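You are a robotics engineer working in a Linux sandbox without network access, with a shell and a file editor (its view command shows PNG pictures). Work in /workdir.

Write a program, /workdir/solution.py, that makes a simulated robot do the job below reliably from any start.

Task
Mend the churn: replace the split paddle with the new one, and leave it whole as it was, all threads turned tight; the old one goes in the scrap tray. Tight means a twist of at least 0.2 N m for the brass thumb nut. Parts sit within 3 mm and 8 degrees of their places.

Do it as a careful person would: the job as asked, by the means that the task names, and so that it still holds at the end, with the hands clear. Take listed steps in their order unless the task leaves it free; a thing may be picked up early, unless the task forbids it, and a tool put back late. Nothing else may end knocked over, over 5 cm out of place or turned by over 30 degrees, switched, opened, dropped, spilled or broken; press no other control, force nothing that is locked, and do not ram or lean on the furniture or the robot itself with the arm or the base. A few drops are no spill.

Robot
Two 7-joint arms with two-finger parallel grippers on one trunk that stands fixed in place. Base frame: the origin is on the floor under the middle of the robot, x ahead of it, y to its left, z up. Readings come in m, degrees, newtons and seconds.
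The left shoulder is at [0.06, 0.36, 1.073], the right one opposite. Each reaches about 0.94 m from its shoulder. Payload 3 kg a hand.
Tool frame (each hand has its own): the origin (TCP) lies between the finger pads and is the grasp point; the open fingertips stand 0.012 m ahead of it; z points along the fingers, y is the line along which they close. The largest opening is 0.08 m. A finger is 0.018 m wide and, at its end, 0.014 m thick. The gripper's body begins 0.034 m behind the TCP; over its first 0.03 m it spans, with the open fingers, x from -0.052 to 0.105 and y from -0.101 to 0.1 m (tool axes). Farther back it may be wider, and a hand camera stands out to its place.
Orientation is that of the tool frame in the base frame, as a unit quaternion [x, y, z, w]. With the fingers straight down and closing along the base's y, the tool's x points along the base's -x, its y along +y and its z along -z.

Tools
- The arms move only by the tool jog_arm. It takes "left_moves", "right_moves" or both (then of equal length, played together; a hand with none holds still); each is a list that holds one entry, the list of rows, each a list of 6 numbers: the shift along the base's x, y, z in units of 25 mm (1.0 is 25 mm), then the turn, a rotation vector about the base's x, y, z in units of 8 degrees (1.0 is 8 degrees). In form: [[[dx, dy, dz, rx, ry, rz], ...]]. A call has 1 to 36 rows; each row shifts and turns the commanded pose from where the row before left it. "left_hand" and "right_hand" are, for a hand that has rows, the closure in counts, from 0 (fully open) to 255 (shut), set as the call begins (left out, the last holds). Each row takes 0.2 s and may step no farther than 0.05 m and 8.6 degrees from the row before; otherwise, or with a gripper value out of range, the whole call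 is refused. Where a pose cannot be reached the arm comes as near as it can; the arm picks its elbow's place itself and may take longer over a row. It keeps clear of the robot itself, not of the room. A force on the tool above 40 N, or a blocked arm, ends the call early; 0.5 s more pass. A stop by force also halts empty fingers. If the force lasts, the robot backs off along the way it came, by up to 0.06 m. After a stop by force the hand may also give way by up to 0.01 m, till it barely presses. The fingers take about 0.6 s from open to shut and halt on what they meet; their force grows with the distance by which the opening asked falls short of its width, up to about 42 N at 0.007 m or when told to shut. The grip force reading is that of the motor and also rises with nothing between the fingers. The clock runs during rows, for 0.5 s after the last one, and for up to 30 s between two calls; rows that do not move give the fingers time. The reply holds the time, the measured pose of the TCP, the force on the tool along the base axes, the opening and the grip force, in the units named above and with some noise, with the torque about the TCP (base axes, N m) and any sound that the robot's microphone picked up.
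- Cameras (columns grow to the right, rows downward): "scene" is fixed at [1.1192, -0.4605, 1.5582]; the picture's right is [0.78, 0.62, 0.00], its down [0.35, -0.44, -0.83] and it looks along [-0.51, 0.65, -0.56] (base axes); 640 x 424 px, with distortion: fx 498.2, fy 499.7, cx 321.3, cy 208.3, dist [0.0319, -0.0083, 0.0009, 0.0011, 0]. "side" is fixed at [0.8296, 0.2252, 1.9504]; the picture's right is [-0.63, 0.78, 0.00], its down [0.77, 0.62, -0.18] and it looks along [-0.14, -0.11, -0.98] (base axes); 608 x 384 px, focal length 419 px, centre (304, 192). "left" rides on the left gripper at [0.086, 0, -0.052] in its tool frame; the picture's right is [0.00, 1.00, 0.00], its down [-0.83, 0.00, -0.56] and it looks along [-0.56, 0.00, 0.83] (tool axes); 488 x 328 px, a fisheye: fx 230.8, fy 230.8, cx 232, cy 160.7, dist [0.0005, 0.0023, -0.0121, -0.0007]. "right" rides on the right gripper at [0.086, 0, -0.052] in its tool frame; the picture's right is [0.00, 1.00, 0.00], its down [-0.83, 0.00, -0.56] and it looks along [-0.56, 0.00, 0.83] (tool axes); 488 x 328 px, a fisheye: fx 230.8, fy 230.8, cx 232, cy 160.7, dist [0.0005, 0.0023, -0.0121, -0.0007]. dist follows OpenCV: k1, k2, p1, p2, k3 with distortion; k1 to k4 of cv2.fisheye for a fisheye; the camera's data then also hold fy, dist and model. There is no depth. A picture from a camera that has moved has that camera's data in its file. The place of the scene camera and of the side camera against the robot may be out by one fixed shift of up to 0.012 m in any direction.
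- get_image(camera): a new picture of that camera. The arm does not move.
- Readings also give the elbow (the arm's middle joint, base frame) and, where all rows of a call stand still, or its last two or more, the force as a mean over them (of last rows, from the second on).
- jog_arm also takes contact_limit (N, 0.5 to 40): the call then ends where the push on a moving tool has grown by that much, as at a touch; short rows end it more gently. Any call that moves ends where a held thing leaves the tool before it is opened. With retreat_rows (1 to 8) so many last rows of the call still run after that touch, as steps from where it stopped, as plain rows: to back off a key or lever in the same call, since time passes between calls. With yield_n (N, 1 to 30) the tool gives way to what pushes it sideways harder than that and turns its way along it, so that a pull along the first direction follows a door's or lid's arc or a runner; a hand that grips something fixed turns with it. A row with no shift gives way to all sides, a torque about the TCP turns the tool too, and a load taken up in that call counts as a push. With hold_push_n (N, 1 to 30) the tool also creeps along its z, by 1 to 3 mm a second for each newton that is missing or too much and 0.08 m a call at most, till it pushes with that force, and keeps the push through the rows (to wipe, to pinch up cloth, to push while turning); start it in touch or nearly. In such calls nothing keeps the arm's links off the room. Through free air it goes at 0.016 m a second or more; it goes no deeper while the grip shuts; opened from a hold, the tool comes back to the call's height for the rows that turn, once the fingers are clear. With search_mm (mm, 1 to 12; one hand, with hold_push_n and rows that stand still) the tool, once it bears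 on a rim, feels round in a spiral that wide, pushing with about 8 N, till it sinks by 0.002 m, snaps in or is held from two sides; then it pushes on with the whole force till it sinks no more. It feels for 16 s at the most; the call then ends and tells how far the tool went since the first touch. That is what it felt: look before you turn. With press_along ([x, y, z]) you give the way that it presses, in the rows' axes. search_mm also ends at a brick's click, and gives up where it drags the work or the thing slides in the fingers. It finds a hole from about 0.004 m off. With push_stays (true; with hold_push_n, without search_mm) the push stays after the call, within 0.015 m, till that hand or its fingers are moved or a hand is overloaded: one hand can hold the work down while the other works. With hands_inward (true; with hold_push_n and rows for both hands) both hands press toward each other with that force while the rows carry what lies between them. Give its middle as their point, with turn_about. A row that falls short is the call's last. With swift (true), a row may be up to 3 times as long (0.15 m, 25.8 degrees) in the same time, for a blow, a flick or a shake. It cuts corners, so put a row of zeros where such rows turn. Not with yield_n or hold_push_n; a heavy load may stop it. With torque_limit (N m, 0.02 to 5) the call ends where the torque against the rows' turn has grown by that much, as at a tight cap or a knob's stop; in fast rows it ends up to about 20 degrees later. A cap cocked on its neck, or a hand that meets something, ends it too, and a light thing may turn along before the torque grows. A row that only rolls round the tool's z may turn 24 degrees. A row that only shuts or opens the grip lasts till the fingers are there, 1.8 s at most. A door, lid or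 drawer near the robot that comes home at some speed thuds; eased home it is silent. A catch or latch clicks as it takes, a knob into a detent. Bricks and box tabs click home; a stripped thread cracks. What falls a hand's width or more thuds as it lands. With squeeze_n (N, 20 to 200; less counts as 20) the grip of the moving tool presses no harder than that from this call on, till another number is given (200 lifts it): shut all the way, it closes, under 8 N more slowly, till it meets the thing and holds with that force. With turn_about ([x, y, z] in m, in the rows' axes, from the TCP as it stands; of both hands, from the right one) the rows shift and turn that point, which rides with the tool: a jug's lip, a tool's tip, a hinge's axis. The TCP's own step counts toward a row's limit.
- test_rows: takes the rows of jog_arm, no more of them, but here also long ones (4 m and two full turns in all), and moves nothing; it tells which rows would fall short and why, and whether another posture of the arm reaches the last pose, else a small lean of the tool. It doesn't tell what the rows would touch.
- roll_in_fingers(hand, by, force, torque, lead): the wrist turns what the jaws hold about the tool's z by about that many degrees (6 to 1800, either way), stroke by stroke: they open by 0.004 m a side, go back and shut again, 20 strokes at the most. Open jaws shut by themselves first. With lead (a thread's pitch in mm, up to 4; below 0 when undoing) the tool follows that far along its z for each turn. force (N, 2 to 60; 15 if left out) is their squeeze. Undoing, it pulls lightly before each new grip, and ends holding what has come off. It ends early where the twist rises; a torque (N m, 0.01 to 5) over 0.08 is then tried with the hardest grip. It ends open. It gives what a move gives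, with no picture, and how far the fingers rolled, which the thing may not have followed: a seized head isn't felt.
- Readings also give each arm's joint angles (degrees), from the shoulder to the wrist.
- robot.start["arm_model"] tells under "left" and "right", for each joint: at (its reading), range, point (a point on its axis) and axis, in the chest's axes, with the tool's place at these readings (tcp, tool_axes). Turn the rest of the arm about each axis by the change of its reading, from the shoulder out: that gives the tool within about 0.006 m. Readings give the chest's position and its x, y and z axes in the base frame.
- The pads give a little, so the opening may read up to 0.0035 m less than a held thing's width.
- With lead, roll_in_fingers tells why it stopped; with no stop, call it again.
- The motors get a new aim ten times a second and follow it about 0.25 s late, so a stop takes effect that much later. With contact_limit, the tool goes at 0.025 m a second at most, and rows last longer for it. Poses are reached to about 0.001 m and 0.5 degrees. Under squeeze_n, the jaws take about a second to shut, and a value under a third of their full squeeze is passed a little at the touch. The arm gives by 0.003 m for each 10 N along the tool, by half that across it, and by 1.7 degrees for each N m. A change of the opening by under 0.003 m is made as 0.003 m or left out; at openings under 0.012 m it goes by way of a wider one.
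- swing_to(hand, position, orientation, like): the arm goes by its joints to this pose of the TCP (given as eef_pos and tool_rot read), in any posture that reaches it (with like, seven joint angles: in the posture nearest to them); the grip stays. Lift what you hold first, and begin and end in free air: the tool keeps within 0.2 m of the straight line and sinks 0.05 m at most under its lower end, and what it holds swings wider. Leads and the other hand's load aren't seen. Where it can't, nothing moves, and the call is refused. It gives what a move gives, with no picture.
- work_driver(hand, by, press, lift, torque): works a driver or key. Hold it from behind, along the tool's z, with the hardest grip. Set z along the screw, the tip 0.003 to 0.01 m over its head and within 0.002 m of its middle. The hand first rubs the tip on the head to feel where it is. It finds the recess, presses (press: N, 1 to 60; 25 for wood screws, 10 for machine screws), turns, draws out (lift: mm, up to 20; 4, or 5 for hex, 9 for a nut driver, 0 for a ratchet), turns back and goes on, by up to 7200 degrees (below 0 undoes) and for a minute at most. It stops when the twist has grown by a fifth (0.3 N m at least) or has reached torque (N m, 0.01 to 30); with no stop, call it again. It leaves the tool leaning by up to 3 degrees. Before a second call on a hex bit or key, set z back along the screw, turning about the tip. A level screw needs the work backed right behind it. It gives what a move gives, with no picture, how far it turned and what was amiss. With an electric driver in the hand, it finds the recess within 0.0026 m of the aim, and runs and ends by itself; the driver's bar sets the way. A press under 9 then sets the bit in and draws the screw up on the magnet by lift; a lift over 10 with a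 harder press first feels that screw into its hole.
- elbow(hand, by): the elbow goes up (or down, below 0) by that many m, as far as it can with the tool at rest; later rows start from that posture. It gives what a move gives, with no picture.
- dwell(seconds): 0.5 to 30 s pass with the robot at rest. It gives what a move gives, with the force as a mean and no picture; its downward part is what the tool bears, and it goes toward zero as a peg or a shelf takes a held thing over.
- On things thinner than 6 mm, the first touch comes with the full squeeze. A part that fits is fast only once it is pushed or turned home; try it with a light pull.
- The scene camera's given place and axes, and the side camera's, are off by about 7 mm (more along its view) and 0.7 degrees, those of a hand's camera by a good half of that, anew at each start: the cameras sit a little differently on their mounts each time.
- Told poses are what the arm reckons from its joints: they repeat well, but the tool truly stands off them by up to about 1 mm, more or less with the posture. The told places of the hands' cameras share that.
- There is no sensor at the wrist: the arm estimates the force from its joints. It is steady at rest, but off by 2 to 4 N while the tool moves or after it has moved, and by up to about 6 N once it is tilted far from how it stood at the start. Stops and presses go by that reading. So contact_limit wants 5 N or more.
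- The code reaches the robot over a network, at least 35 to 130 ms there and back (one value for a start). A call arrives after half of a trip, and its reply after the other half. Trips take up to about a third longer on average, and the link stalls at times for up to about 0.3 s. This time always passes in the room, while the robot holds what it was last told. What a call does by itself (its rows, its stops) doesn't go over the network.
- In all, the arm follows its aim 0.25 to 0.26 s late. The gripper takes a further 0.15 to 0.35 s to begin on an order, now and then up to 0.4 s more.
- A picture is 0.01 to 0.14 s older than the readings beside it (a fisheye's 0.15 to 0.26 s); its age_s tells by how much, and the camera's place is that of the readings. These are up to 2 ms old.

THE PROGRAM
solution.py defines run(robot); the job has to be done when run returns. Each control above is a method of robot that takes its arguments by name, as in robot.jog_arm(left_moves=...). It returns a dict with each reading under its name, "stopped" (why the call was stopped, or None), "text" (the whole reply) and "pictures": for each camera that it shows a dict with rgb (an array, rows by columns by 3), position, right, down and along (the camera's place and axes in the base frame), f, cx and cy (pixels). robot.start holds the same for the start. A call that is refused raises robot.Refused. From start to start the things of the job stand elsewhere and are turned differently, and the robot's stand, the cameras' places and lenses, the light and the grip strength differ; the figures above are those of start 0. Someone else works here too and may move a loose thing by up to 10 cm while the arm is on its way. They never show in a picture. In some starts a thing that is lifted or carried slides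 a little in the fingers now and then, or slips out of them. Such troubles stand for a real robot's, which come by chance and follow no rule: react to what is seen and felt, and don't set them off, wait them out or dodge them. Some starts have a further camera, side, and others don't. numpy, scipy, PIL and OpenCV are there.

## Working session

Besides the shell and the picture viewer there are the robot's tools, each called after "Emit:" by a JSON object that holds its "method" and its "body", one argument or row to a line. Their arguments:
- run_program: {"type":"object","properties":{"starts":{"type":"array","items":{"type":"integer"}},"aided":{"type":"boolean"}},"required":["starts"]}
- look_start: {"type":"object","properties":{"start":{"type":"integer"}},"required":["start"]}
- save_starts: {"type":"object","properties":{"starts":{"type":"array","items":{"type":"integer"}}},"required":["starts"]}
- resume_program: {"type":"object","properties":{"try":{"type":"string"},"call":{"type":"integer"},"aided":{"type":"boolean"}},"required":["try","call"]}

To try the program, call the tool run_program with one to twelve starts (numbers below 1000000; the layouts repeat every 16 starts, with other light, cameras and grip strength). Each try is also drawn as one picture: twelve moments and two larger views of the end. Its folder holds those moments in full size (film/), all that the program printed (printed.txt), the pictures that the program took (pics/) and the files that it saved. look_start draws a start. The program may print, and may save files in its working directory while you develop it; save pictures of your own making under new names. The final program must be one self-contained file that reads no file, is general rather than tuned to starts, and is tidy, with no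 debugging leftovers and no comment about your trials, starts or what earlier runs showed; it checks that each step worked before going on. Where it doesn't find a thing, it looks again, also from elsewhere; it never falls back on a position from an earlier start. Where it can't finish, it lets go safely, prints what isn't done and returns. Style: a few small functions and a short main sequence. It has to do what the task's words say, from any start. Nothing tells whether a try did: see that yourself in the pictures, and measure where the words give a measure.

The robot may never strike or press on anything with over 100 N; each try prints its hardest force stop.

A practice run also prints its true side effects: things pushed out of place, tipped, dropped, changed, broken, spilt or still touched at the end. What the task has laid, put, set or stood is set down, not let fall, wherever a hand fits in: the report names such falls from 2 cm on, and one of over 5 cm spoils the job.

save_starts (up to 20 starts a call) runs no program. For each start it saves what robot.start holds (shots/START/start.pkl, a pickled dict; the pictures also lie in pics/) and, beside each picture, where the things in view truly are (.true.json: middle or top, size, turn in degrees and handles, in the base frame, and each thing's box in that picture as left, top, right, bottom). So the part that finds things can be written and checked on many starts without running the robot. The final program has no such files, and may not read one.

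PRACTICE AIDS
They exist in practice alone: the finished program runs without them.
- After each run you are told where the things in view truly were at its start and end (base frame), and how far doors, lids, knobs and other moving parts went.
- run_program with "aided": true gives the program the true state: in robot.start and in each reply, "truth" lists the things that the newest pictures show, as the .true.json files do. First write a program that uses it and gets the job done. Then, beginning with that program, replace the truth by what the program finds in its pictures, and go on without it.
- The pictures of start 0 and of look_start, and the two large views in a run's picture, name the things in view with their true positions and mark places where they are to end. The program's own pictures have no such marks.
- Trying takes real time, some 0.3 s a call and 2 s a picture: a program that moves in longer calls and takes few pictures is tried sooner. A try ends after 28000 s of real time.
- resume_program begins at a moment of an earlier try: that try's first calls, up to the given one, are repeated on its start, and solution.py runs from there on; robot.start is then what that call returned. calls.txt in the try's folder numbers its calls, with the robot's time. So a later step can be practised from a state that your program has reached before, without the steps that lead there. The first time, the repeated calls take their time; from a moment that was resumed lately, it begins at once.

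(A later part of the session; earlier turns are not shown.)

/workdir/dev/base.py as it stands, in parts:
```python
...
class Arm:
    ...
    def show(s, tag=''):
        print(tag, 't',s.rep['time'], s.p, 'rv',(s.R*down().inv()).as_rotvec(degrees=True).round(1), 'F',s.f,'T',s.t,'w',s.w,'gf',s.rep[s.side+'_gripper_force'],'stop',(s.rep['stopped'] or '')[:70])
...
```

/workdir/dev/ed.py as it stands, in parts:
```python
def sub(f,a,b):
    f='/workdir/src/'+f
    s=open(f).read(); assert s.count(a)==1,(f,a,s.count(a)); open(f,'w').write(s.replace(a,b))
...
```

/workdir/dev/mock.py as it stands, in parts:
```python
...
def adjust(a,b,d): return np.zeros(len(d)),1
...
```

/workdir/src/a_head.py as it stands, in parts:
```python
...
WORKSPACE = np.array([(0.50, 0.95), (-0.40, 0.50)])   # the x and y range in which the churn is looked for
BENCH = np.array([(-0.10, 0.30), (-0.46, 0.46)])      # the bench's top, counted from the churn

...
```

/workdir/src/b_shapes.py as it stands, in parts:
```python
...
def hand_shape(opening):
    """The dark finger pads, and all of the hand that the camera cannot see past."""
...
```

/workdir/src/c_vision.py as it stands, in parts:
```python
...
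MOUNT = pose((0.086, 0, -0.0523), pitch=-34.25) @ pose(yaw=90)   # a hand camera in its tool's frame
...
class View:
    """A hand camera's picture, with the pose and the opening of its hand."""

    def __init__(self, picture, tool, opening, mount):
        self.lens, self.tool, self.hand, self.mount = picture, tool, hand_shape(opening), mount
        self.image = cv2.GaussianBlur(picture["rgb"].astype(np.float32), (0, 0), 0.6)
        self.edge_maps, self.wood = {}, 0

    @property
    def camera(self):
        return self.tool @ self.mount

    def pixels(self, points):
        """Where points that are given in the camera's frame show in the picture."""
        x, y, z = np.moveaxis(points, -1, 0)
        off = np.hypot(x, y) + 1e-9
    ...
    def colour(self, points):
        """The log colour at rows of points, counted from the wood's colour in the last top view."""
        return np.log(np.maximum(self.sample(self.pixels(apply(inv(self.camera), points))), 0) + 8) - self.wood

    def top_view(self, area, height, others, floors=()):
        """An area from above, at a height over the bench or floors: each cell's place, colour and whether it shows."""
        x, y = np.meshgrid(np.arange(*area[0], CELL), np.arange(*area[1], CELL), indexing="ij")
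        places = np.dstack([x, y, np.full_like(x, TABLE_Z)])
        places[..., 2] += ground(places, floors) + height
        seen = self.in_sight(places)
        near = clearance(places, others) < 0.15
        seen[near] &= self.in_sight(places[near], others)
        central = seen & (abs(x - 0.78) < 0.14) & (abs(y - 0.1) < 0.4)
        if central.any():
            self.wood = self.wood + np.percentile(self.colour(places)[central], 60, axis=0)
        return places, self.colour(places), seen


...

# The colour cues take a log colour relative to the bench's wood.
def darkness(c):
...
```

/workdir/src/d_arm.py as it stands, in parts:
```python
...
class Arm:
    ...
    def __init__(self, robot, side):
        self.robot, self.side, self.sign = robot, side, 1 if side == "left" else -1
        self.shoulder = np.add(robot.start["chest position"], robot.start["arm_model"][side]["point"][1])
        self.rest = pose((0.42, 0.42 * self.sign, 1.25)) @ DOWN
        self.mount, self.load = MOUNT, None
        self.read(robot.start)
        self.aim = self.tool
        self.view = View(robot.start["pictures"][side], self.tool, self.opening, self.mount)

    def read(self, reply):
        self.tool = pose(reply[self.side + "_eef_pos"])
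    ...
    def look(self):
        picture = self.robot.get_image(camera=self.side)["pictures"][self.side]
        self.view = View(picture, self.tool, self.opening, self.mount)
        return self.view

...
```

```bash
cd /workdir && cat src/e_job.py
```

```text
# ---------------------------------------------------------------- the workplace

HOVER = 0.05          # the hand looks at a thing from this far above its grip
SPINDLE_LIFT = 0.07   # draws a paddle clear of the spindle
GAPE = 0.054          # the opening with which the hand comes down
MARGINS = (0.009, 0.003)   # in reach and room: the one preferred, and the least
NUT_GRIP, NUT_WIDTH = pose((0, 0, 0.016)), 0.0272
LOOKOUTS = [("left", 0.52, 0.15), ("left", 0.55, -0.08), ("left", 0.52, 0.42), ("left", 0.68, 0.2),
            ("right", 0.52, -0.25), ("right", 0.68, -0.15)]

# Where a thing may be put: places in the frame of what it goes onto (None for the bench), the best first; the step
# of the turns that will do; how far it comes straight down; how much too high it may come to rest; and its tilt.
Target = namedtuple("Target", "onto places step lift slack tilt", defaults=[0])

# The hand's pose in a thing's frame, the width between the pads, and how awkward the grip is.
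Grip = namedtuple("Grip", "pose width mark")


def grips(holds, width, yaws, mark=0):
    """The grips at these poses of the pads, turned about the thing's axis and with the camera on either side."""
    return [Grip(pose(yaw=yaw) @ hold @ pose(yaw=flip) @ DOWN, width, mark + flip / 15)
            for hold in holds for flip in (0, 180) for yaw in yaws]


def nut_hold(lean):
    """The pads on the knurl, with the fingertips just off the bench whichever way up the nut lies."""
    return pose((-0.005 * np.sin(np.radians(lean)), 0, np.interp(lean, (0, 20, 90, 100), (16, 17.5, 17, 1.5)) * MM),
                pitch=-lean)


# A paddle is best held in balance, across the corners of its hub; else by a vane, or across the tips of two.
PADDLE_GRIPS = (grips([pose((0, 0, 0.035), pitch=-lean) for lean in range(0, 22, 7)], 0.0368, range(45, 360, 90))
                + grips([pose((-0.031, 0, 0.032), pitch=-lean) for lean in range(-21, 92, 7)], 0.006, range(0, 360, 90), 100)
                + grips([pose((-0.027, 0, 0.03), pitch=-lean) for lean in range(0, 131, 10)], 0.065, range(45, 360, 90), 120))
# The nut is held across its knurl; else by its two faces.
NUT_GRIPS = (grips([nut_hold(lean) for lean in range(0, 171, 10)], NUT_WIDTH, range(0, 360, 30))
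             + grips([pose((-0.005, 0, 0.009), pitch=-90) @ pose(yaw=90)], 0.018, range(0, 360, 15), 50))
# How the parts may lie after a fall: by themselves (rests), or propped up (leans).
PADDLE_RESTS = [pose(yaw=yaw, pitch=90) @ pose(yaw=45) for yaw in range(90, 270, 15)]
PADDLE_LEANS = [pose(yaw=yaw, pitch=tip) @ pose(yaw=spin) for yaw, tip, spin in product(range(0, 360, 20), (22, 45, 68), (0, 45))]
NUT_RESTS = [pose(pitch=180)] + [pose(yaw=yaw, pitch=tip) for yaw, tip in product(range(0, 360, 20), (59, 90))]
NUT_LEANS = [pose(yaw=yaw, pitch=tip) for yaw, tip in product(range(0, 360, 20), (25, 155))]


def gape(grip):
    return max(GAPE, grip.width + 0.015)


def turned(T, step):
    return [T @ pose(yaw=yaw) for yaw in range(0, 360, step)]


class Job:
    """The arms and the things of the job."""

    def __init__(self, robot):
        self.arms = {side: Arm(robot, side) for side in ("left", "right")}
        self.arm = self.arms["left"]
        paddle = 0.025, 0.035, range(0, 90, 15), PADDLE_RESTS, PADDLE_LEANS, PADDLE_GRIPS, PADDLE_SEAT
        self.churn = Thing("churn", CHURN, darkness, 0.06, 0.07, range(0, 360, 20))
        self.tray = Thing("scrap tray", TRAY, blue, 0.012, 0.07, range(0, 180, 15))
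        self.old = Thing("split paddle", PADDLE, darkness, *paddle)
        self.new = Thing("new paddle", PADDLE, orange, *paddle)
        self.nut = Thing("thumb nut", NUT, brassy, 0.01, 0.014, [0], NUT_RESTS, NUT_LEANS, NUT_GRIPS, THREAD_START)

    def around(self, thing=None):
        """The shapes and places of all other things that stand somewhere."""
        return [(other.shape, other.place) for other in (self.churn, self.tray, self.old, self.new, self.nut)
                if other is not thing and other.place is not None]

    def use(self, arm):
        """Gives the bench to this arm; the other one withdraws."""
        for other in self.arms.values():
            if other is not arm and not close(other.aim, other.rest, 0.01, 5):
                other.travel(other.rest)
        self.arm = arm
        return arm


def outlooks(job):
    """The newest picture, and then one from each lookout. A hand that holds something does all the looking."""
    yield job.arm.view
    for side, x, y in LOOKOUTS:
        if side == job.arm.side or not job.arm.load:
            arm = job.use(job.arms[side])
            arm.travel(arm.within_reach(pose((x, y, 1.22)) @ DOWN), None if arm.load else 0.08)
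            yield arm.look()


def spot(job, view, thing, refuted=()):
    """Whether the picture shows the thing; its place is brought up to date."""
    place, support = find(view, thing, job.around(thing) + [(thing.shape, T) for T in refuted])
    if support >= SURE:
        thing.place = place
    return support >= SURE


def seek(job, thing, refuted=()):
    """Looks for a thing from everywhere; the second time round it may also have fallen over."""
    for _ in range(2):
        if any(spot(job, view, thing, refuted) for view in outlooks(job)):
            return
        thing.fallen = True
    raise Trouble(f"the {thing.name} is nowhere to be seen")


def parking(job, thing):
    """Places on bare wood for a thing: first those that are roomy and near the churn."""
    places, bare = job.wood
    room = np.minimum(bare, clearance(places, job.around(thing))) - thing.radius
    marks = 3 * np.minimum(room, 0.045) - norm(places - job.churn.place[:3, 3], axis=-1)
    best = []
    for place in places[room > 0.025][np.argsort(-marks[room > 0.025])]:
        if all(norm(place - other) > 0.035 for other in best):
            best.append(place)
    return Target(None, [pose(place) for place in best], 30, HOVER, 0.005)


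def stopovers(job, thing):
    """Where to set a thing down for a better grip: upright, nearly so, or at least on its side."""
    return [parking(job, thing)._replace(tilt=angle) for angle in (0, 10, 20, 90, 100, 180)]


# ---------------------------------------------------------------- carrying

def frame_of(target):
    return target.onto.place if target.onto else pose()


def can_be_righted(job, thing, T):
    """Whether a thing that is laid down so stands, or leaves room for a hand to lean in from where its top points."""
    x, y, _ = T[:3, 2] - (0.1, 0, 0)
    hand = pose((*T[:2, 3], TABLE_Z + 0.02), np.degrees(np.arctan2(-y, -x)), -30) @ DOWN
    return tilt(T) < 45 or any(arm.can_work(hand, 0.08, HOVER, job.around(thing), MARGINS[0]) for arm in job.arms.values())


def goal_for(job, arm, thing, grip, target, margins):
    """The goal, in the target's frame, that the hand can serve with this grip and the least turning, or None."""
    frame, others, yaw = frame_of(target), job.around(thing), arm.numbers(arm.aim)[3]
    axis = np.cross((0, 0, 1), grip.pose[:3, 2])
    stance = standing(thing.shape, nudge(np.r_[0, 0, 0, target.tilt * axis / (norm(axis) + 1e-9)]))
    for margin, place in product(margins, target.places):
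        if hand_room(frame @ place @ stance @ grip.pose, gape(grip)) > margin:
            for goal in sorted([T @ stance for T in turned(place, target.step)],
                               key=lambda T: abs(arm.numbers(frame @ T @ grip.pose)[3] - yaw)):
                if (arm.can_work(frame @ goal @ grip.pose, gape(grip), target.lift, others, margin)
                        and can_be_righted(job, thing, frame @ goal)):
                    return goal
    return None


def plan(job, thing, target, failed):
    """The arm, grip and opening to take a thing with: suited to the target if that can be, else to a stopover."""
    def awkwardness(option):
        arm, grip, narrow, margin = option
        hold = thing.place @ grip.pose
        return (grip.mark - tilt(hold) + abs(heading(hold @ DOWN)) / 15 + 10 * (arm.side == "right") + 15 * narrow
                + 25 * (margin < MARGINS[0]) + 200 * sum(np.abs(hold - T).max() < 0.3 for T in failed))

    ranked = sorted(product(job.arms.values(), thing.grips, (False, True), MARGINS), key=awkwardness)
    ranked = ((arm, grip, grip.width + 0.009 if narrow else gape(grip), margin) for arm, grip, narrow, margin in ranked)
    usable = ((arm, grip, opening, margin) for arm, grip, opening, margin in ranked
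              if arm.can_work(thing.place @ grip.pose, opening, draw_for(thing), job.around(), margin))
    targets = [target, *stopovers(job, thing)]
    for aim, options in zip(targets, tee(usable, len(targets))):
        for arm, grip, opening, margin in options:
            if goal_for(job, arm, thing, grip, aim, [margin]) is not None:
                return arm, grip, opening
    raise Trouble(f"neither hand gets at the {thing.name}")


def draw_for(thing):
    """How far a thing is lifted straight up."""
    return SPINDLE_LIFT if thing.place[2, 3] > TABLE_Z + 0.06 else HOVER


def pick(job, thing, target):
    """Takes a thing up; it is looked at once more from just above, since it may have been moved."""
    refuted, failed = [], []
    for _ in range(9):
        arm, grip, opening = plan(job, thing, target, failed)
        job.use(arm).travel(raised(thing.place @ grip.pose, HOVER), opening)
        if not spot(job, arm.look(), thing):
            if draw_for(thing) == HOVER:
                refuted, thing.place = [*refuted, thing.place], None
            seek(job, thing, refuted)
        hold = thing.place @ grip.pose
        top = raised(hold, HOVER)
        if not (close(arm.tool, top, 0.012, 8) and arm.can_work(hold, opening, draw_for(thing), job.around(), 0)):
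            continue
        arm.settle(top, 1.2 * MM)
        if arm.lower(hold[2, 3], 0.003) and arm.grip(grip.width):
            arm.load, arm.held = thing, grip
            if arm.feel(draw_for(thing), 15):
                return
        failed.append(hold)
        arm.release(opening)
        arm.lift(top[2, 3] - arm.aim[2, 3])
    raise Trouble(f"the {thing.name} cannot be picked up")


def sight(job, target):
    """Looks how the held thing sits in the fingers, and gives the target's frame as the same picture shows it."""
    arm = job.arm
    carried, support = find_in_hand(arm.look(), arm.load, arm.held.pose)
    if support >= SURE:
        arm.held = arm.held._replace(pose=inv(carried) @ arm.tool)
    arm.load.place = arm.tool @ inv(arm.held.pose)
    if target.onto is job.churn:
        place, support = find_near(arm.view, job.churn, job.churn.place, job.around(job.churn))
        return place if support >= SURE else job.churn.place
    if target.onto:
        seek(job, target.onto)
    return frame_of(target)


def lower_onto(job, target, height):
    """Lowers the held thing till it rests; on the spindle it feels round for the hole if it has to."""
    arm = job.arm
    if arm.lower(height - 0.003, 0.003 + target.slack):
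        return True
    if target.onto is job.churn:
        arm.follow([arm.aim] * 2, hold_push_n=7, search_mm=4, press_along=[0, 0, -1])
    return arm.tool[2, 3] < height + target.slack


def put(job, target):
    """Sets the held thing down and lets go; False if the hand cannot serve the target as it holds the thing."""
    arm, thing = job.arm, job.arm.load
    for _ in range(7):
        goal = goal_for(job, arm, thing, arm.held, target, MARGINS)
        if goal is None:
            return False
        arm.travel(raised(frame_of(target) @ goal @ arm.held.pose, target.lift))
        goal = sight(job, target) @ goal
        hand = goal @ arm.held.pose
        top = raised(hand, target.lift)
        if not (close(arm.tool, top, 0.012, 8) and arm.can_work(hand, gape(arm.held), target.lift, job.around(thing), 0)):
            continue
        arm.settle(top, target.slack / 4)
        if lower_onto(job, target, hand[2, 3]):
            thing.place = goal
            arm.release(gape(arm.held))
            arm.lift(HOVER)
            return True
        arm.feel(top[2, 3] - arm.aim[2, 3], 20)
        if not target.onto:
            target = target._replace(places=[T for T in target.places if not close(T, goal, 0.08, 360)])
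    return False


def set_aside(job):
    if not any(put(job, stopover) for stopover in stopovers(job, job.arm.load)):
        raise Trouble(f"the {job.arm.load.name} cannot be set down")


def carry(job, thing, target):
    """Brings a thing to the target and sees that it is there; takes it up again if it is not."""
    for _ in range(8):
        try:
            if not job.arm.load:
                pick(job, thing, target)
            arrived = put(job, target)
            if not arrived:
                set_aside(job)
        except Slipped as slip:
            print(f"{slip}; looking for it")
            job.arm.release(0.08)
            arrived, thing.place = False, job.churn.place @ thing.seat
        meant, thing.fallen = thing.place, not arrived
        job.arm.look()
        seek(job, thing)
        if arrived and close(thing.place, meant, 0.003 if target.onto is job.churn else 0.015, 360):
            return
    raise Trouble(f"the {thing.name} does not stay in its place")


# ---------------------------------------------------------------- the thumb nut on its stud

STROKE = 2 * TWIST
CLIMB = PITCH * STROKE / 360
TIGHT = 0.27   # N m, with something in hand for the error of the reading


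def take_hold(job, way):
    """Grips the nut on its stud, with the wrist wound back for a full stroke (way 1 undoes, -1 tightens)."""
    arm = job.use(job.arms["left"])
    hold = pose(job.nut.place[:3, 3]) @ NUT_GRIP
    yaw = arm.middle_yaw(hold) - way * TWIST
    if not close(arm.aim, hold, 0.07, 360):
        arm.travel(raised(hold, HOVER) @ DOWN, GAPE)
    arm.roll(yaw - arm.numbers(arm.aim)[3])
    hold = hold @ pose(yaw=yaw) @ DOWN
    if arm.aim[2, 3] > hold[2, 3] + 0.006:
        arm.settle(raised(hold, 0.025), 1.0 * MM)
        arm.lower(hold[2, 3], 0.003)
    arm.settle(hold, 1.2 * MM)
    if not arm.grip(NUT_WIDTH):
        raise Trouble("the fingers do not find the thumb nut on its stud")


def twist_borne(job):
    """Leans on the nut in small steps, and gives the twist that it stood.

    The reading drifts as the arm moves, so the twist is what it loses when the fingers open at rest.
    """
    arm, borne = job.arm, 0.0
    take_hold(job, -1)
    slack = arm.twist
    for _ in range(60):
        arm.roll(-2)
        if arm.twist - slack > TIGHT:
            loaded = arm.twist
            arm.release(0.038)
            slack, borne = arm.twist, loaded - arm.twist
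            if borne > TIGHT:
                return borne
            arm.grip(NUT_WIDTH)
    arm.release(0.038)
    return borne


# ---------------------------------------------------------------- the steps

def calibrate(job):
    """Finds how each camera sits on its hand, from where the fingers show."""
    for arm in job.arms.values():
        arm.mount, support = mount_from_fingers(arm.view)
        if support < 0.6:
            job.use(arm).travel(pose((0.6, 0.25 * arm.sign, 1.15)) @ DOWN)
            arm.mount, support = mount_from_fingers(arm.look())
        arm.view.mount = arm.mount
    job.use(job.arms["left"])


def place_churn(job, place):
    job.churn.place, job.old.place, job.nut.place = place, place @ PADDLE_SEAT, place @ NUT_SEAT
    for thing in (job.tray, job.old, job.new, job.nut):
        thing.area = place[:2, 3:] + BENCH


def measure_churn(job, whole):
    """Looks at the churn closely from two opposite sides, which also trues up the left camera."""
    arm = job.use(job.arms["left"])
    arm.travel(pose(job.nut.place[:3, 3]) @ raised(NUT_GRIP, 0.04) @ DOWN, GAPE)
    views = [arm.look()]
    churn, _ = find_near(arm.view, whole, whole.place, ())
    arm.roll(-170)
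    arm.follow([arm.aim])
    views.append(arm.look())
    sightings = [(view, view.visible(whole.shape, churn)) for view in views]
    x, support = adjust(sightings, lambda x: [inv(view.tool @ nudge(x[6:]) @ arm.mount) @ churn @ nudge(x[:6])
                                              for view in views], (2, 2, 1, 0, 0, 1, 0.3, 0.3, 0.3, 0.5, 0.5, 0.5))
    if support >= SURE:
        arm.mount = nudge(x[6:]) @ arm.mount
        place_churn(job, churn @ nudge(x[:6]))
    return support >= SURE


def survey(job):
    """Finds the churn, bare wood for the nut, the tray and the new paddle."""
    for _ in range(3):
        job.churn.place = job.old.place = job.nut.place = None
        whole = Thing("churn", WHOLE_CHURN, darkness, 0.06, 0.07, range(0, 360, 20))
        seek(job, whole)
        whole.place = max((find_near(job.arm.view, whole, T, ()) for T in turned(whole.place, 90)),
                          key=lambda fit: fit[1])[0]
        place_churn(job, whole.place)
        for view in outlooks(job):
            job.wood = [part[::5, ::5] for part in bare_wood(view, job.nut.area + (0.02, -0.02), job.around())]
            if len(parking(job, job.new).places) > 5:
                break
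        seek(job, job.tray)
        seek(job, job.new)
        if measure_churn(job, whole):
            return
    raise Trouble("the churn does not show clearly from close by")


def undo_nut(job):
    """Unscrews the nut stroke by stroke, till a light pull brings it away."""
    arm = job.arms["left"]
    for _ in range(16):
        take_hold(job, 1)
        if arm.roll(STROKE, CLIMB):
            job.nut.place = raised(job.nut.place, CLIMB)
        if arm.feel(0.02, 8):
            arm.load, arm.held = job.nut, Grip(NUT_GRIP @ DOWN, NUT_WIDTH, 0)
            return
        arm.release(0.038)
    raise Trouble("the thumb nut does not come off")


def park_nut(job):
    carry(job, job.nut, parking(job, job.nut))


def scrap_old_paddle(job):
    floor = [pose((x, y, 0.005)) for x, y in [(0, 0), (0, 0.015), (0, -0.015), (0.02, 0), (-0.02, 0)]]
    carry(job, job.old, Target(job.tray, floor, 30, HOVER, 0.007))


def fit_new_paddle(job):
    carry(job, job.new, Target(job.churn, [PADDLE_SEAT], 90, SPINDLE_LIFT, 0.0025))


def seat_nut(job):
    carry(job, job.nut, Target(job.churn, [THREAD_START], 30, 0.02, 0.0025))


def tighten_nut(job):
    """Runs the nut down till the pads slip on it, sees that it is home, and measures the twist."""
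    arm, home = job.arms["left"], job.churn.place @ NUT_SEAT
    gap = THREAD_START[2, 3] - NUT_SEAT[2, 3]
    for _ in range(4):
        for _ in range(int(gap / CLIMB) + 2):
            job.nut.place = raised(home, gap)
            take_hold(job, -1)
            arm.roll(-STROKE, -min(CLIMB, gap))
            arm.release(0.038)
            gap = max(gap - CLIMB, 0)
        twist = twist_borne(job)
        arm.lift(0.03)
        seen, support = find_near(arm.look(), job.nut, home, job.around(job.nut))
        gap = max(seen[2, 3] - home[2, 3], 0) if support >= SURE else 0
        if twist > TIGHT and support >= SURE and close(seen, home, 0.002, 360):
            print(f"The thumb nut is home and stands a twist of {twist:.2f} N m.")
            return
    raise Trouble("the thumb nut does not turn tight")


def withdraw(job):
    """Sets down what is still held, and takes both hands clear."""
    if job.arm.load:
        set_aside(job)
    job.arm.release(GAPE)
    job.arm.lift(0.02)
    job.use(None)


STEPS = (calibrate, survey, undo_nut, park_nut, scrap_old_paddle, fit_new_paddle, seat_nut, tighten_nut)


def run(robot):
    job, left = Job(robot), list(STEPS)
    try:
        while left:
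            left[0](job)
            left.pop(0)
        print("The churn is mended.")
    except (Trouble, robot.Refused) as why:
        print(f"Stopped: {why}. Not done:", ", ".join(step.__name__.replace("_", " ") for step in left))
    try:
        withdraw(job)
    except (Trouble, robot.Refused) as why:
        print(f"The hands are not clear: {why}")
```

```bash
cd /workdir && ls dev runs | head -150 && cat dev/build.sh dev/xs.sh dev/shim.py dev/ed.py
```

```text
dev:
base.py
build.sh
e1.py
e2.py
e3.py
e4.py
e5.py
e6.py
ed.py
lay.py
lib.py
m1.py
m2.py
m3.py
m4.py
m5.py
m6.py
m7.py
mock.py
mont.py
n1.py
n2.py
n3.py
n4.py
n5.py
n6.py
p1.py
p2.py
p3.py
p4.py
p5.py
p6.py
sheet.py
shim.py
solution_v1.py
src_v1
t1.py
t10.py
t11.py
t12.py
t13.py
t14.py
t15.py
t16.py
t17.py
t18.py
t2.py
t3.py
t4.py
t5.py
t6.py
t7.py
t8.py
t9.py
v1.py
vis0.py
x1.py
x2.py
x3.py
xb.sh
xs.sh
zoom.py

runs:
002_start0
003_start0
004_start0
005_start0
006_start0
007_start0
008_start0
008_start9
009_start0
009_start17
009_start19
009_start24
009_start28
009_start9
013_start0
013_start1
013_start2
013_start24
013_start3
013_start4
013_start5
013_start9
014_start1
015_start0
015_start10
015_start11
015_start12
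015_start13
015_start14
015_start15
015_start3
015_start4
015_start6
015_start7
015_start8
016_start16
016_start17
016_start18
016_start19
016_start20
016_start21
016_start22
016_start23
016_start24
016_start25
016_start26
016_start31
017_start14
017_start20
017_start24
017_start26
018_start14
018_start20
018_start24
018_start26
019_start14
019_start20
019_start21
019_start24
019_start26
019_start27
019_start28
019_start29
019_start30
019_start32
019_start38
019_start41
020_start1
021_start0
021_start1
021_start10
021_start11
021_start2
021_start3
021_start4
021_start5
021_start6
021_start7
021_start8
021_start9
#!/bin/bash
cd /workdir; cat src/*.py > solution.py
[ "$1" = dev ] && cat dev/shim.py >> solution.py
python3 -m py_compile solution.py && wc -l solution.py
#!/bin/bash
cd /workdir; cat src/*.py > solution.py; sed "s/@V@/$2/" dev/$1.py >> solution.py; cat dev/shim.py >> solution.py; python3 -m py_compile solution.py


# ================= development shim
import pickle as _pk, time as _tm, traceback as _tb
np.set_printoptions(precision=4, suppress=True, linewidth=200)
_LOG=[]; _TR={}; _TXT=[]; _print=print; _N=[0,0.0]
def _log(*a): _TXT.append(' '.join(map(str,a)))
def print(*a):
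    _log('>>>',*a); _print(f'#{_N[0]}',*a)
def _six(T): return np.r_[T[:3,3]/MM,Rotation.from_matrix(T[:3,:3]).as_euler('ZYX',degrees=True)].round(1).tolist()
def _flush():
    open('log.txt','w').write('\n'.join(_TXT)+'\n')
class _Spy:
    def __init__(s,r): s.r=r; s.start=r.start; s.Refused=r.Refused; s.n=0; s.last=r.start; s.t0=_tm.time()
    def __getattr__(s,name):
        f=getattr(s.r,name)
        def call(**k):
            s.n+=1; _N[0]=s.n
            try: rep=f(**k)
            except s.r.Refused as e: _log('REFUSED',name,k,e); raise
            try: s.note(name,k,rep)
            except Exception: _log(_tb.format_exc())
            return rep
        return call
    def note(s,name,k,rep):
        side=k.get('camera') or k.get('hand') or ('left' if 'left_moves' in k else 'right')
        if side not in('left','right'): side='left'
        if side+'_eef_pos' not in rep: rep=dict(s.last,**rep)
        else: s.last=rep
        _N[1]=rep['time']
        T=pose(rep[side+'_eef_pos']); T[:3,:3]=Rotation.from_quat(rep[side+'_tool_rot']).as_matrix()
        kk={a:b for a,b in k.items() if not a.endswith('_moves')}
        rows=np.array(k.get(side+'_moves',[[]])[0]).reshape(-1,6)
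        _log(f"#{s.n} t{rep['time']:.1f} {side[0].upper()} {name[:4]} n{len(rows)} d{(rows.sum(0)*[25,25,25,8,8,8]).round(1).tolist()} {kk} -> {_six(T@inv(DOWN))} F{rep[side+'_force']} T{rep[side+'_ft_torque']} w{rep[side+'_gripper_width']} g{rep[side+'_gripper_force']} q7 {rep[side+'_joint angles'][6]}".replace(', ',','), ('STOP '+rep['stopped'][:110]) if rep['stopped'] else '')
        ex=[l for l in rep['text'].split('\n') if l.strip() and not l.startswith(('right_','chest','left_','time','left joints','right joints','stopped'))]
        if ex and name!='get_image': _log('      |',' | '.join(ex)[:700])
        if name=='get_image':
            _LOG.append(dict(n=s.n,side=k['camera'],pic=rep['pictures'][k['camera']],tool=T,w=rep[side+'_gripper_width'],truth=rep.get('truth')))
            _TR.clear(); _TR.update({t['name'].replace('brass ',''):t for t in rep.get('truth') or []})
            if _TR: _log('      truth',{n:(t.get('centre') or t.get('top'),t.get('yaw'),t.get('tilt')) for n,t in _TR.items() if any(w in n for w in('paddle','nut','scrap','churn'))})
def _wrap(name):
    f=globals()[name]
    def g(view,thing,*a):
        t=_tm.process_time(); r=f(view,thing,*a)
        if _D[0]==0 or name=='find':
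            _log(f'      {name} {thing.name}:',None if r[0] is None else (_six(r[0]),'mid',(apply(r[0],middle(thing.shape))[0]/MM).round(1).tolist(),'tilt %.0f'%tilt(r[0])),'support %.2f cpu %.1f'%(r[1],_tm.process_time()-t))
            e=[e for e in _LOG if e['pic'] is view.lens]
            if e: e[0].setdefault('finds',[]).append(dict(f=name,thing=thing.name,r=r,mount=view.mount,guess=thing.place,fallen=thing.fallen,area=thing.area,others=[([n for n in('CHURN','TRAY','PADDLE','NUT') if globals()[n] is sh][0],T) for sh,T in a[-1]] if name!='find_in_hand' else a[0]))
        return r
    def h(*a):
        _D[0]+=1
        try: return g(*a)
        finally: _D[0]-=1
    globals()[name]=h if name=='find' else g
_D=[0]
for _n in('find','find_near','find_in_hand'): _wrap(_n)
_plan=plan
def plan(job,thing,*a):
    t=_tm.process_time(); r=_plan(job,thing,*a); _log('      plan',r[0].side,'w',r[1].width,'open',r[2],'hand',_six(thing.place@r[1].pose@inv(DOWN)),'cpu %.1f'%(_tm.process_time()-t)); return r
def _step(f):
    def g(job):
        _log('=====',f.__name__); f(job)
        _log('   places',{t.name:_six(t.place) for t in(job.churn,job.tray,job.old,job.new,job.nut) if t.place is not None},'mount',_six(inv(MOUNT)@job.arms['left'].mount))
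        _flush()
    g.__name__=f.__name__; return g
STEPS=tuple(_step(f) for f in STEPS)
_run=run
def run(robot):
    for side in('left','right'):
        T=pose(robot.start[side+'_eef_pos']); T[:3,:3]=Rotation.from_quat(robot.start[side+'_tool_rot']).as_matrix()
        if side in robot.start.get('pictures',{}): _LOG.insert(0,dict(n=0,side=side,pic=robot.start['pictures'][side],tool=T,w=robot.start[side+'_gripper_width'],truth=robot.start.get('truth')))
    try: _run(_Spy(robot))
    except Exception: print(_tb.format_exc()[-600:])
    finally:
        _pk.dump(_LOG,open('log.pkl','wb')); _flush(); _print('robot time',_N[1])
def sub(f,a,b):
    f='/workdir/src/'+f
    s=open(f).read(); assert s.count(a)==1,(f,a,s.count(a)); open(f,'w').write(s.replace(a,b))
def between(f,a,b,new):
    f='/workdir/src/'+f
    s=open(f).read(); assert s.count(a)==1,(f,a); i=s.index(a); j=s.index(b,i) if b else len(s); open(f,'w').write(s[:i]+new+s[j:])
```

```bash
cd /workdir && cat dev/x3.py dev/n4.py dev/n1.py dev/n5.py dev/mock.py
```

```text
# ---- experiment: let go of a part on purpose somewhere along its way, then recover it
VARIANT='@V@'
_ARM=[None]; _follow=Arm.follow; _RNG=[None]
def _truth(arm,name):
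    for cam in ('scene',):
        rep=arm.robot.r.get_image(camera=cam)
        for t in rep.get('truth') or []:
            if name in t['name']: return t
def _dropping(self,path,opening=None,**o):
    job=_ARM[0]
    if job is None or not self.load or o or len(path)<4 or norm((path[-1]-self.aim)[:2,3])<.05: return _follow(self,path,opening,**o)
    _ARM[0]=None; rng=_RNG[0]
    P=np.array([T[:3,3] for T in [self.aim,*path]]); s=np.r_[0,np.cumsum(norm(np.diff(P,axis=0),axis=1))]
    k=int(np.searchsorted(s,rng.uniform(0,s[-1]*.97)))-1; k=max(k,0)
    if k: _follow(self,path[:k])
    thing,self.load=self.load,None; at=self.tool@inv(self.held.pose); c=job.churn.place[:3,3]
    rest=[T for T in path[k:] if norm((T-self.aim)[:3,3])>.02 and T[2,3]>self.aim[2,3]-.035][:2] or [self.aim]
    rest=[T for A,B in zip([self.aim]+rest,rest) for T in self.path(A,B,.045)]
    _follow(self,rest,self.held.width+.002); self.robot.r.dwell(seconds=2)
    t=_truth(self,thing.name)
    print('DROP',thing.name,'from',((at[:3,3]-c)*1e3).round(),'->',t and (((np.array(t['centre'])-c)*1e3).round(),t['tilt']))
    self.aim=self.tool
    raise Slipped('dropped')
Arm.follow=_dropping
def _round(job,f):
    if _RNG[0] is None: _RNG[0]=np.random.default_rng(int(job.churn.place[0,3]*1e9)%100000)
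    _ARM[0]=job; t=_N[1]; f(job); print('  recovered in %.0f s'%(_N[1]-t)); _flush()
def nut_drops(job):
    for f in (park_nut,seat_nut,park_nut,park_again,park_again): _round(job,f)
def park_again(job):
    _ARM[0]=None; pick(job,job.nut,parking(job,job.nut)); job.arm.travel(raised(job.churn.place@THREAD_START@pose(yaw=30*int(_RNG[0].integers(-2,3))),.02)@NUT_GRIP@DOWN)
    _ARM[0]=job; park_nut(job)
def paddle_drops(job):
    park_nut(job); _round(job,scrap_old_paddle); _round(job,fit_new_paddle)
    _round(job,lambda job:carry(job,job.new,parking(job,job.new))); _round(job,fit_new_paddle)
STEPS=(calibrate,survey,undo_nut,nut_drops if VARIANT=='nut' else paddle_drops)
import sys
exec(open('dev/lib.py').read())
D=pickle.load(open('/tmp/nuts.pkl','rb')); out=[]
th=Thing("thumb nut", NUT, brassy, 0.01, 0.014, [0], NUT_RESTS,NUT_LEANS); th.fallen=True
k=0
for d in D:
    fs=[f for f in d['finds'] if f['f']=='find' and f['thing']=='thumb nut']
    if not fs or not d['run'].startswith(tuple('runs/'+a for a in sys.argv[2].split(','))): continue
    k+=1
    if k%2!=int(sys.argv[1]): continue
    f=fs[0]; v=View(d['pic'],d['tool'],d['w'],f['mount']); th.area=f['area']; others=[(globals()[n],T) for n,T in f['others'] if n!='NUT']
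    t=d['t']; c=np.array(t['centre']) if t else np.zeros(3)
    if c[2]>.99: continue
    vis=v.in_sight(c+np.array([[0,0,.008],[.01,0,0],[-.01,0,0],[0,.01,0],[0,-.01,0]]),others).mean() if c[2]>.8 else 0
    T,s=find(v,th,others); dist=norm(c-v.camera[:3,3])
    if T is None: r='miss' if vis>.5 else 'none'; e=''
    else:
        m=apply(T,middle(NUT))[0]; r='FALSE' if norm(m-c)>.015 else 'ok' if abs(tilt(T)-t['tilt'])<8 else 'tilt'; e=f'{(m*1e3).round()} tilt {tilt(T):.0f} s {s:.2f} err {norm(m-c)*1e3:.1f}'
    print(r,d['run'][5:],d['n'],'true',t and t['tilt'],'d %.2f vis %.1f'%(dist,vis),e)
import sys
exec(open('dev/lib.py').read())
# collect nut sightings with truth
D=[]
for r in sorted(glob.glob('runs/01[569]_start*')+glob.glob('runs/02[1-9]_start*')):
    try: L=pickle.load(open(r+'/log.pkl','rb'))
    except Exception: continue
    mount={}
    for e in L:
        for f in e.get('finds',[]):
            if isinstance(f,dict): mount[e['side']]=f['mount']
            else: mount[e['side']]=f[3]
        t=[t for t in e['truth'] or [] if 'nut' in t['name']]
        if e['n'] and e['side'] in mount:
            D.append(dict(run=r,n=e['n'],pic=e['pic'],tool=e['tool'],w=e['w'],mount=mount[e['side']],t=t[0] if t else None,finds=[f for f in e.get('finds',[]) if isinstance(f,dict)],truth=e['truth']))
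pickle.dump(D,open('/tmp/nuts.pkl','wb')); print(len(D))
import sys
exec(open('dev/lib.py').read())
D=pickle.load(open('/tmp/nuts.pkl','rb')); ims=[]
th=Thing("thumb nut", NUT, brassy, 0.01, 0.014, [0], NUT_RESTS,NUT_LEANS); th.fallen=True
for a in sys.argv[1:]:
    r,n=a.split('#'); d=[d for d in D if d['run']=='runs/'+r and d['n']==int(n)][0]
    f=[f for f in d['finds'] if f['f']=='find' and f['thing']=='thumb nut'][0]; v=View(d['pic'],d['tool'],d['w'],f['mount']); th.area=f['area']; others=[(globals()[n],T) for n,T in f['others'] if n!='NUT']
    T,s=find(v,th,others); c=candidates(v,th,others)
    if T is not None:
        e=v.visible(NUT,T,others); print(a,'tint',th.cue(v.colour(apply(T,.75*e[:,:3]*MM+.25*middle(NUT))[None])).mean().round(2),len(e),'dist',norm((T-v.camera)[:3,3]).round(2),v.wood.round(2),[(x[:3,3]*1e3).round().tolist() for x in c[::3]])
    ims.append(overlay(v,[(NUT,T)],1.25,text=a))
grid(ims,2)
import sys,copy
exec(open('dev/lib.py').read())
S0=pickle.load(open('shots/0/start.pkl','rb'))
LAY=[]
for i in range(16):
    tr=start_truth(i); s=pickle.load(open(f'shots/{i}/start.pkl','rb'))
    LAY.append((tr,{k:tool_of(s,k) for k in('left','right')}))
class Mock:
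    class Refused(Exception): pass
    def __init__(s,i,rng=None):
        tr,s.T=copy.deepcopy(LAY[i]); s.w={'left':.08,'right':.08}; s.t=0; s.held={}; s.turns=6.7; s.n=0; s.minroom=1; s.pics=0; s.log=[]
        ch=pose((*tr['split paddle']['centre'][:2],.86))
        s.P={'churn':ch,'split paddle':ch@PADDLE_SEAT,'thumb nut':ch@NUT_SEAT,'new paddle':pose((*tr['new paddle']['centre'][:2],.86),tr['new paddle']['yaw']),'scrap tray':pose((*(tr['scrap tray'].get('top') or tr['scrap tray']['centre'])[:2],.86),tr['scrap tray']['yaw'])}
        if rng is not None:
            while 1:
                a=rng.uniform(0,6.28); T=pose(np.array([np.cos(a),np.sin(a),0])*rng.uniform(.03,.1))@s.P['new paddle']@pose(yaw=rng.uniform(0,90)); r=T[:3,3]-ch[:3,3]
                if -.05<r[0]<.25 and abs(r[1])<.41 and clearance(T[:3,3][None],[(CHURN,ch),(TRAY,s.P['scrap tray'])])[0]>.05: break
            s.P['new paddle']=T
        s.start=dict(s.reply(),arm_model=S0['arm_model'],pictures={'left':0,'right':0}); s.start['chest position']=S0['chest position']
    def reply(s,stopped=None):
        r={'stopped':stopped,'time':s.t,'text':''}
        for k in s.T: r.update({k+'_eef_pos':s.T[k][:3,3].copy(),k+'_tool_rot':Rotation.from_matrix(s.T[k][:3,:3]).as_quat(),k+'_gripper_width':s.w[k],k+'_ft_torque':[0,0,getattr(s,'tw',0)*(s.w[k]<.03)]})
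        return r
    def get_image(s,camera): s.t+=.6; s.pics+=1; return dict(s.reply(),pictures={camera:0})
    def roll_in_fingers(s,**k): s.t+=10; return dict(s.reply(),**{'fingers rolled':5})
    def jog_arm(s,**k):
        side='left' if 'left_moves' in k else 'right'; rows=np.array(k[side+'_moves'][0]); s.t+=.6; s.n+=1; arm=Arm.__new__(Arm); arm.shoulder=np.array([.06,.36 if side=='left' else -.36,1.073]); arm.sign=1 if side=='left' else -1
        assert 1<=len(rows)<=36
        if side+'_hand' in k:
            w=.08*(1-k[side+'_hand']/255); s.t+=.6*(len(rows)==1)
            if w>.01: s.held.pop(side,None); s.w[side]=w; s.tw=0
            else:
                s.w[side]=0
                for n,T in s.P.items():
                    d=(inv(T)@s.T[side])[:3,3]
                    if n=='thumb nut' and norm(d-[0,0,.016])<.006 or 'paddle' in n and (abs(norm(d[:2])-.031)<.004 or norm(d[:2])<.004) and abs(d[2]-.032)<.006:
                        s.w[side]=.0272 if 'nut' in n else .006 if norm(d[:2])>.02 else .0368; s.held[side]=(n,inv(s.T[side])@T)
        for r in rows:
            sh,an=norm(r[:3])*.025,norm(r[3:])*8
            if sh>.05 or an>(24 if norm(r[3:5])<.05 and sh<.001 else 8.6): raise s.Refused(f'row {r}')
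            s.t+=max(.2,sh/.025 if 'contact_limit' in k else 0)
            T=s.T[side].copy(); T[:3,3]+=r[:3]*.025; T[:3,:3]=Rotation.from_rotvec(r[3:]*8,degrees=True).as_matrix()@T[:3,:3]
            n,H=s.held.get(side,(None,0)); ch=s.P['churn']
            onstud=n=='thumb nut' and norm(s.P[n][:2,3]-ch[:2,3])<.002 and s.P[n][2,3]<1.017
            if onstud:
                if s.turns>0 and r[2]>.1 and abs(r[5])<.01: return s.reply('contact')
                s.turns=max(0,s.turns-r[5]*8/360)
                s.tw=.4*(s.turns>6.0 and r[5]<0); s.turns=min(s.turns,6.0) if r[5]<0 else s.turns
            if n:
                N=T@H; floor=.86
                if norm(N[:2,3]-ch[:2,3])<.003: floor=.964 if 'paddle' in n else 1.0155 if s.turns==0 and abs(r[5])<1 else 1.0
                elif norm(N[:2,3]-s.P['scrap tray'][:2,3])<.05: floor=.864
                if N[2,3]<floor-1e-4 and r[2]<0:
                    T[2,3]+=floor-N[2,3]; s.T[side]=T; s.P[n]=T@H; return s.reply('contact')
                s.P[n]=N
                if onstud and s.turns>0 and r[5]<0: s.P[n][2,3]=1.008+(6-s.turns)*.00125
            s.T[side]=T
            if arm.spare_reach(T)<-.003: s.log.append(('reach',side,round(arm.spare_reach(T),3)))
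            if abs(arm.numbers(T)[3]-arm.middle_yaw(T))>160: s.log.append(('twist',side))
            sh={'churn':CHURN,'scrap tray':TRAY,'thumb nut':NUT}
            s.minroom=min(s.minroom,hand_room(T,s.w[side],[(sh.get(m,PADDLE),P) for m,P in s.P.items() if m!=n and norm(P[:3,3]-T[:3,3])>.06 or m=='churn']))
        return s.reply()
class View:
    def __init__(s,p,tool,o,m): s.tool=tool
    def visible(s,*a): return None
def mount_from_fingers(v): return MOUNT,1
def adjust(a,b,d): return np.zeros(len(d)),1
def find(v,t,o): return find_near(v,t,t.place,o)[0] if t.place is not None else R.P[t.name].copy(),1
def find_near(v,t,g,o):
    T=min(turned(R.P[t.name],90),key=lambda T:norm(turn_between(T,g))) if t.name!='thumb nut' else pose(R.P[t.name][:3,3],heading(g))
    return T,1*close(T,g,.015,10)
def find_in_hand(v,t,g): return v.tool@inv(g),1
def bare_wood(v,a,o):
    x,y=np.meshgrid(np.arange(*a[0],CELL),np.arange(*a[1],CELL),indexing='ij'); c=R.P['churn'][:3,3]
    return np.dstack([x,y,x*0+.86]),np.min([x-c[0]+.09,c[0]+.29-x,.45-abs(y-c[1])],0)
_plan=plan
def plan(job,thing,*a):
    r=_plan(job,thing,*a)
    if thing is job.new: R.choice=(R.choice or ())+(r[0].side,round(np.degrees(np.arccos(-r[1].pose[2,2]))),r[1].width)
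    return r
N=int(sys.argv[1]); rng=np.random.default_rng(0) if len(sys.argv)>2 else None
for i in range(N):
    R=Mock(i%16,rng); R.choice=None; rel=(R.P['new paddle']-R.P['churn'])[:2,3]; t=time.time(); run(R)
    print(i,'churn',R.P['churn'][:2,3],'rel',rel.round(3),R.choice,'t %.0f calls %d pics %d room %.3f cpu %.1f'%(R.t,R.n,R.pics,R.minroom,time.time()-t),R.log[:3])
```

```bash
cd /workdir && cat dev/lib.py && python3 - <<'E'
exec(open('dev/ed.py').read())
sub('c_vision.py','''    """A hand camera's picture, with the pose and the opening of its hand."""

    def __init__(self, picture, tool, opening, mount):
        self.lens, self.tool, self.hand, self.mount = picture, tool, hand_shape(opening), mount
        self.image = cv2.GaussianBlur(picture["rgb"].astype(np.float32), (0, 0), 0.6)
        self.edge_maps, self.wood = {}, 0
''','''    """A hand camera's picture, with the pose and the opening of its hand and the bench's colour in that camera."""

    def __init__(self, picture, tool, opening, mount, wood):
        self.lens, self.tool, self.hand, self.mount, self.wood = picture, tool, hand_shape(opening), mount, wood
        self.image = cv2.GaussianBlur(picture["rgb"].astype(np.float32), (0, 0), 0.6)
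        self.edge_maps = {}
''')
sub('c_vision.py','''counted from the wood's colour in the last top view."""''','''counted from the wood's colour."""''')
sub('c_vision.py','''        central = seen & (abs(x - 0.78) < 0.14) & (abs(y - 0.1) < 0.4)
        if central.any():
            self.wood = self.wood + np.percentile(self.colour(places)[central], 60, axis=0)
''','')
sub('c_vision.py','''# The colour cues take''','''def wood_colour(view):
    """The log colour of the bench, of which the picture has to show much."""
    _, colour, seen = view.top_view(MID_BENCH, 0, ())
    return view.wood + np.percentile(colour[seen], 60, axis=0)


# The colour cues take''')
sub('a_head.py','''BENCH = np.array''','''MID_BENCH = np.array([(0.64, 0.92), (-0.30, 0.50)])   # mostly bare wood, wherever the churn stands
BENCH = np.array''')
sub('d_arm.py','''        self.mount, self.load = MOUNT, None
''','''        self.mount, self.wood, self.load = MOUNT, 0, None
''')
sub('d_arm.py','''self.tool, self.opening, self.mount)

    def read''','''self.tool, self.opening, self.mount, self.wood)

    def read''')
sub('d_arm.py','''        self.view = View(picture, self.tool, self.opening, self.mount)''','''        self.view = View(picture, self.tool, self.opening, self.mount, self.wood)''')
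sub('e_job.py','''    """Finds how each camera sits on its hand, from where the fingers show."""''','''    """Finds how each camera sits on its hand, from where the fingers show, and how it renders the wood."""''')
sub('e_job.py','''        arm.view.mount = arm.mount
''','''        arm.view.mount = arm.mount
        arm.view.wood = arm.wood = wood_colour(arm.view)
''')
E
```

```text
import glob,pickle,json,time
import numpy as np
np.set_printoptions(precision=4, suppress=True, linewidth=170)
exec(''.join(open(f).read() for f in sorted(glob.glob('/workdir/src/*.py'))))
def tool_of(rep,side):
    T=np.eye(4); T[:3,:3]=Rotation.from_quat(rep[side+'_tool_rot']).as_matrix(); T[:3,3]=rep[side+'_eef_pos']; return T
def view_of(rep,side,mount=None):
    return View(rep['pictures'][side],tool_of(rep,side),rep[side+'_gripper_width'],MOUNT if mount is None else mount)
def start_truth(i):
    d={}
    for f in glob.glob(f'/workdir/shots/{i}/pics/*.true.json'):
        for t in json.load(open(f))['things']: d[t['name']]=t
    return d
def overlay(v,items,sc=2,box=None,text=''):
    im=cv2.resize(v.lens['rgb'][:,:,::-1],None,fx=sc,fy=sc,interpolation=cv2.INTER_CUBIC)
    for it in items:
        shape,T=it[:2]
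        if T is None: continue
        e=shape.edges if shape is v.hand else v.visible(shape,T,it[2] if len(it)>2 else ())
        for u in v.pixels(apply(inv(v.camera)@T,e[:,:3]*MM)): cv2.circle(im,tuple(((u+.5)*sc*16-8).astype(int).tolist()),12,(0,255,0),-1,shift=4)
    if box: im=im[int(box[1]*sc):int(box[3]*sc),int(box[0]*sc):int(box[2]*sc)].copy()
    cv2.putText(im,text,(4,14),0,.5,(0,0,255),1)
    return im
def grid(ims,cols,f='/workdir/view/a.png'):
    ims=list(ims)
    while len(ims)%cols: ims.append(ims[0]*0)
    cv2.imwrite(f,np.vstack([np.hstack(ims[i:i+cols]) for i in range(0,len(ims),cols)]))
def six(T): return np.r_[T[:3,3]/MM,Rotation.from_matrix(T[:3,:3]).as_rotvec(degrees=True)].round(2)
```

```bash
cd /workdir && python3 - <<'E'
s=open('dev/lib.py').read()
s=s.replace("MOUNT if mount is None else mount)","MOUNT if mount is None else mount,0)")
open('dev/lib.py','w').write(s)
s=open('dev/n1.py').read()
s=s.replace("    mount={}\n","    mount={}; wood={e['side']:wood_colour(View(e['pic'],e['tool'],e['w'],MOUNT,0)) for e in L if e['n']==0}\n    if not wood: continue\n")
s=s.replace("mount=mount[e['side']],","mount=mount[e['side']],wood=wood[e['side']],")
open('dev/n1.py','w').write(s)
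for f in ('n4','n5'):
    s=open(f'dev/{f}.py').read().replace("f['mount'])","f['mount'],d['wood'])"); open(f'dev/{f}.py','w').write(s)
s=open('dev/mock.py').read().replace("def __init__(s,p,tool,o,m)","def __init__(s,p,tool,o,m,w)").replace("def adjust(","def wood_colour(v): return 0\ndef adjust(")
open('dev/mock.py','w').write(s)
E
python3 dev/n1.py && (python3 dev/n4.py 0 021 > /tmp/a0 & python3 dev/n4.py 1 021 > /tmp/a1; wait; cat /tmp/a0 /tmp/a1 | cut -d' ' -f1 | sort | uniq -c; cat /tmp/a0 /tmp/a1 | grep -v '^ok\|^none' | sort)
```

```text
643
      6 FALSE
     30 none
     42 ok
      1 tilt
FALSE 021_start10 58 true None d 1.26 vis 0.0 [679. 269. 869.] tilt 180 s 0.88 err 1135.1
FALSE 021_start10 60 true None d 1.17 vis 0.0 [679. 268. 869.] tilt 180 s 0.93 err 1135.0
FALSE 021_start10 62 true None d 1.19 vis 0.0 [678. 269. 869.] tilt 180 s 0.92 err 1134.6
FALSE 021_start4 64 true None d 1.26 vis 0.0 [ 805. -163.  881.] tilt 91 s 0.77 err 1205.0
FALSE 021_start5 89 true 90 d 5.27 vis 0.0 [ 627. -414.  873.] tilt 59 s 0.60 err 5552.0
FALSE 021_start6 60 true 180 d 0.98 vis 0.0 [678. 606. 875.] tilt 90 s 0.55 err 1091.1
tilt 021_start9 60 true 0 d 0.25 vis 1.0 [670. -43. 873.] tilt 25 s 0.62 err 3.9
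```

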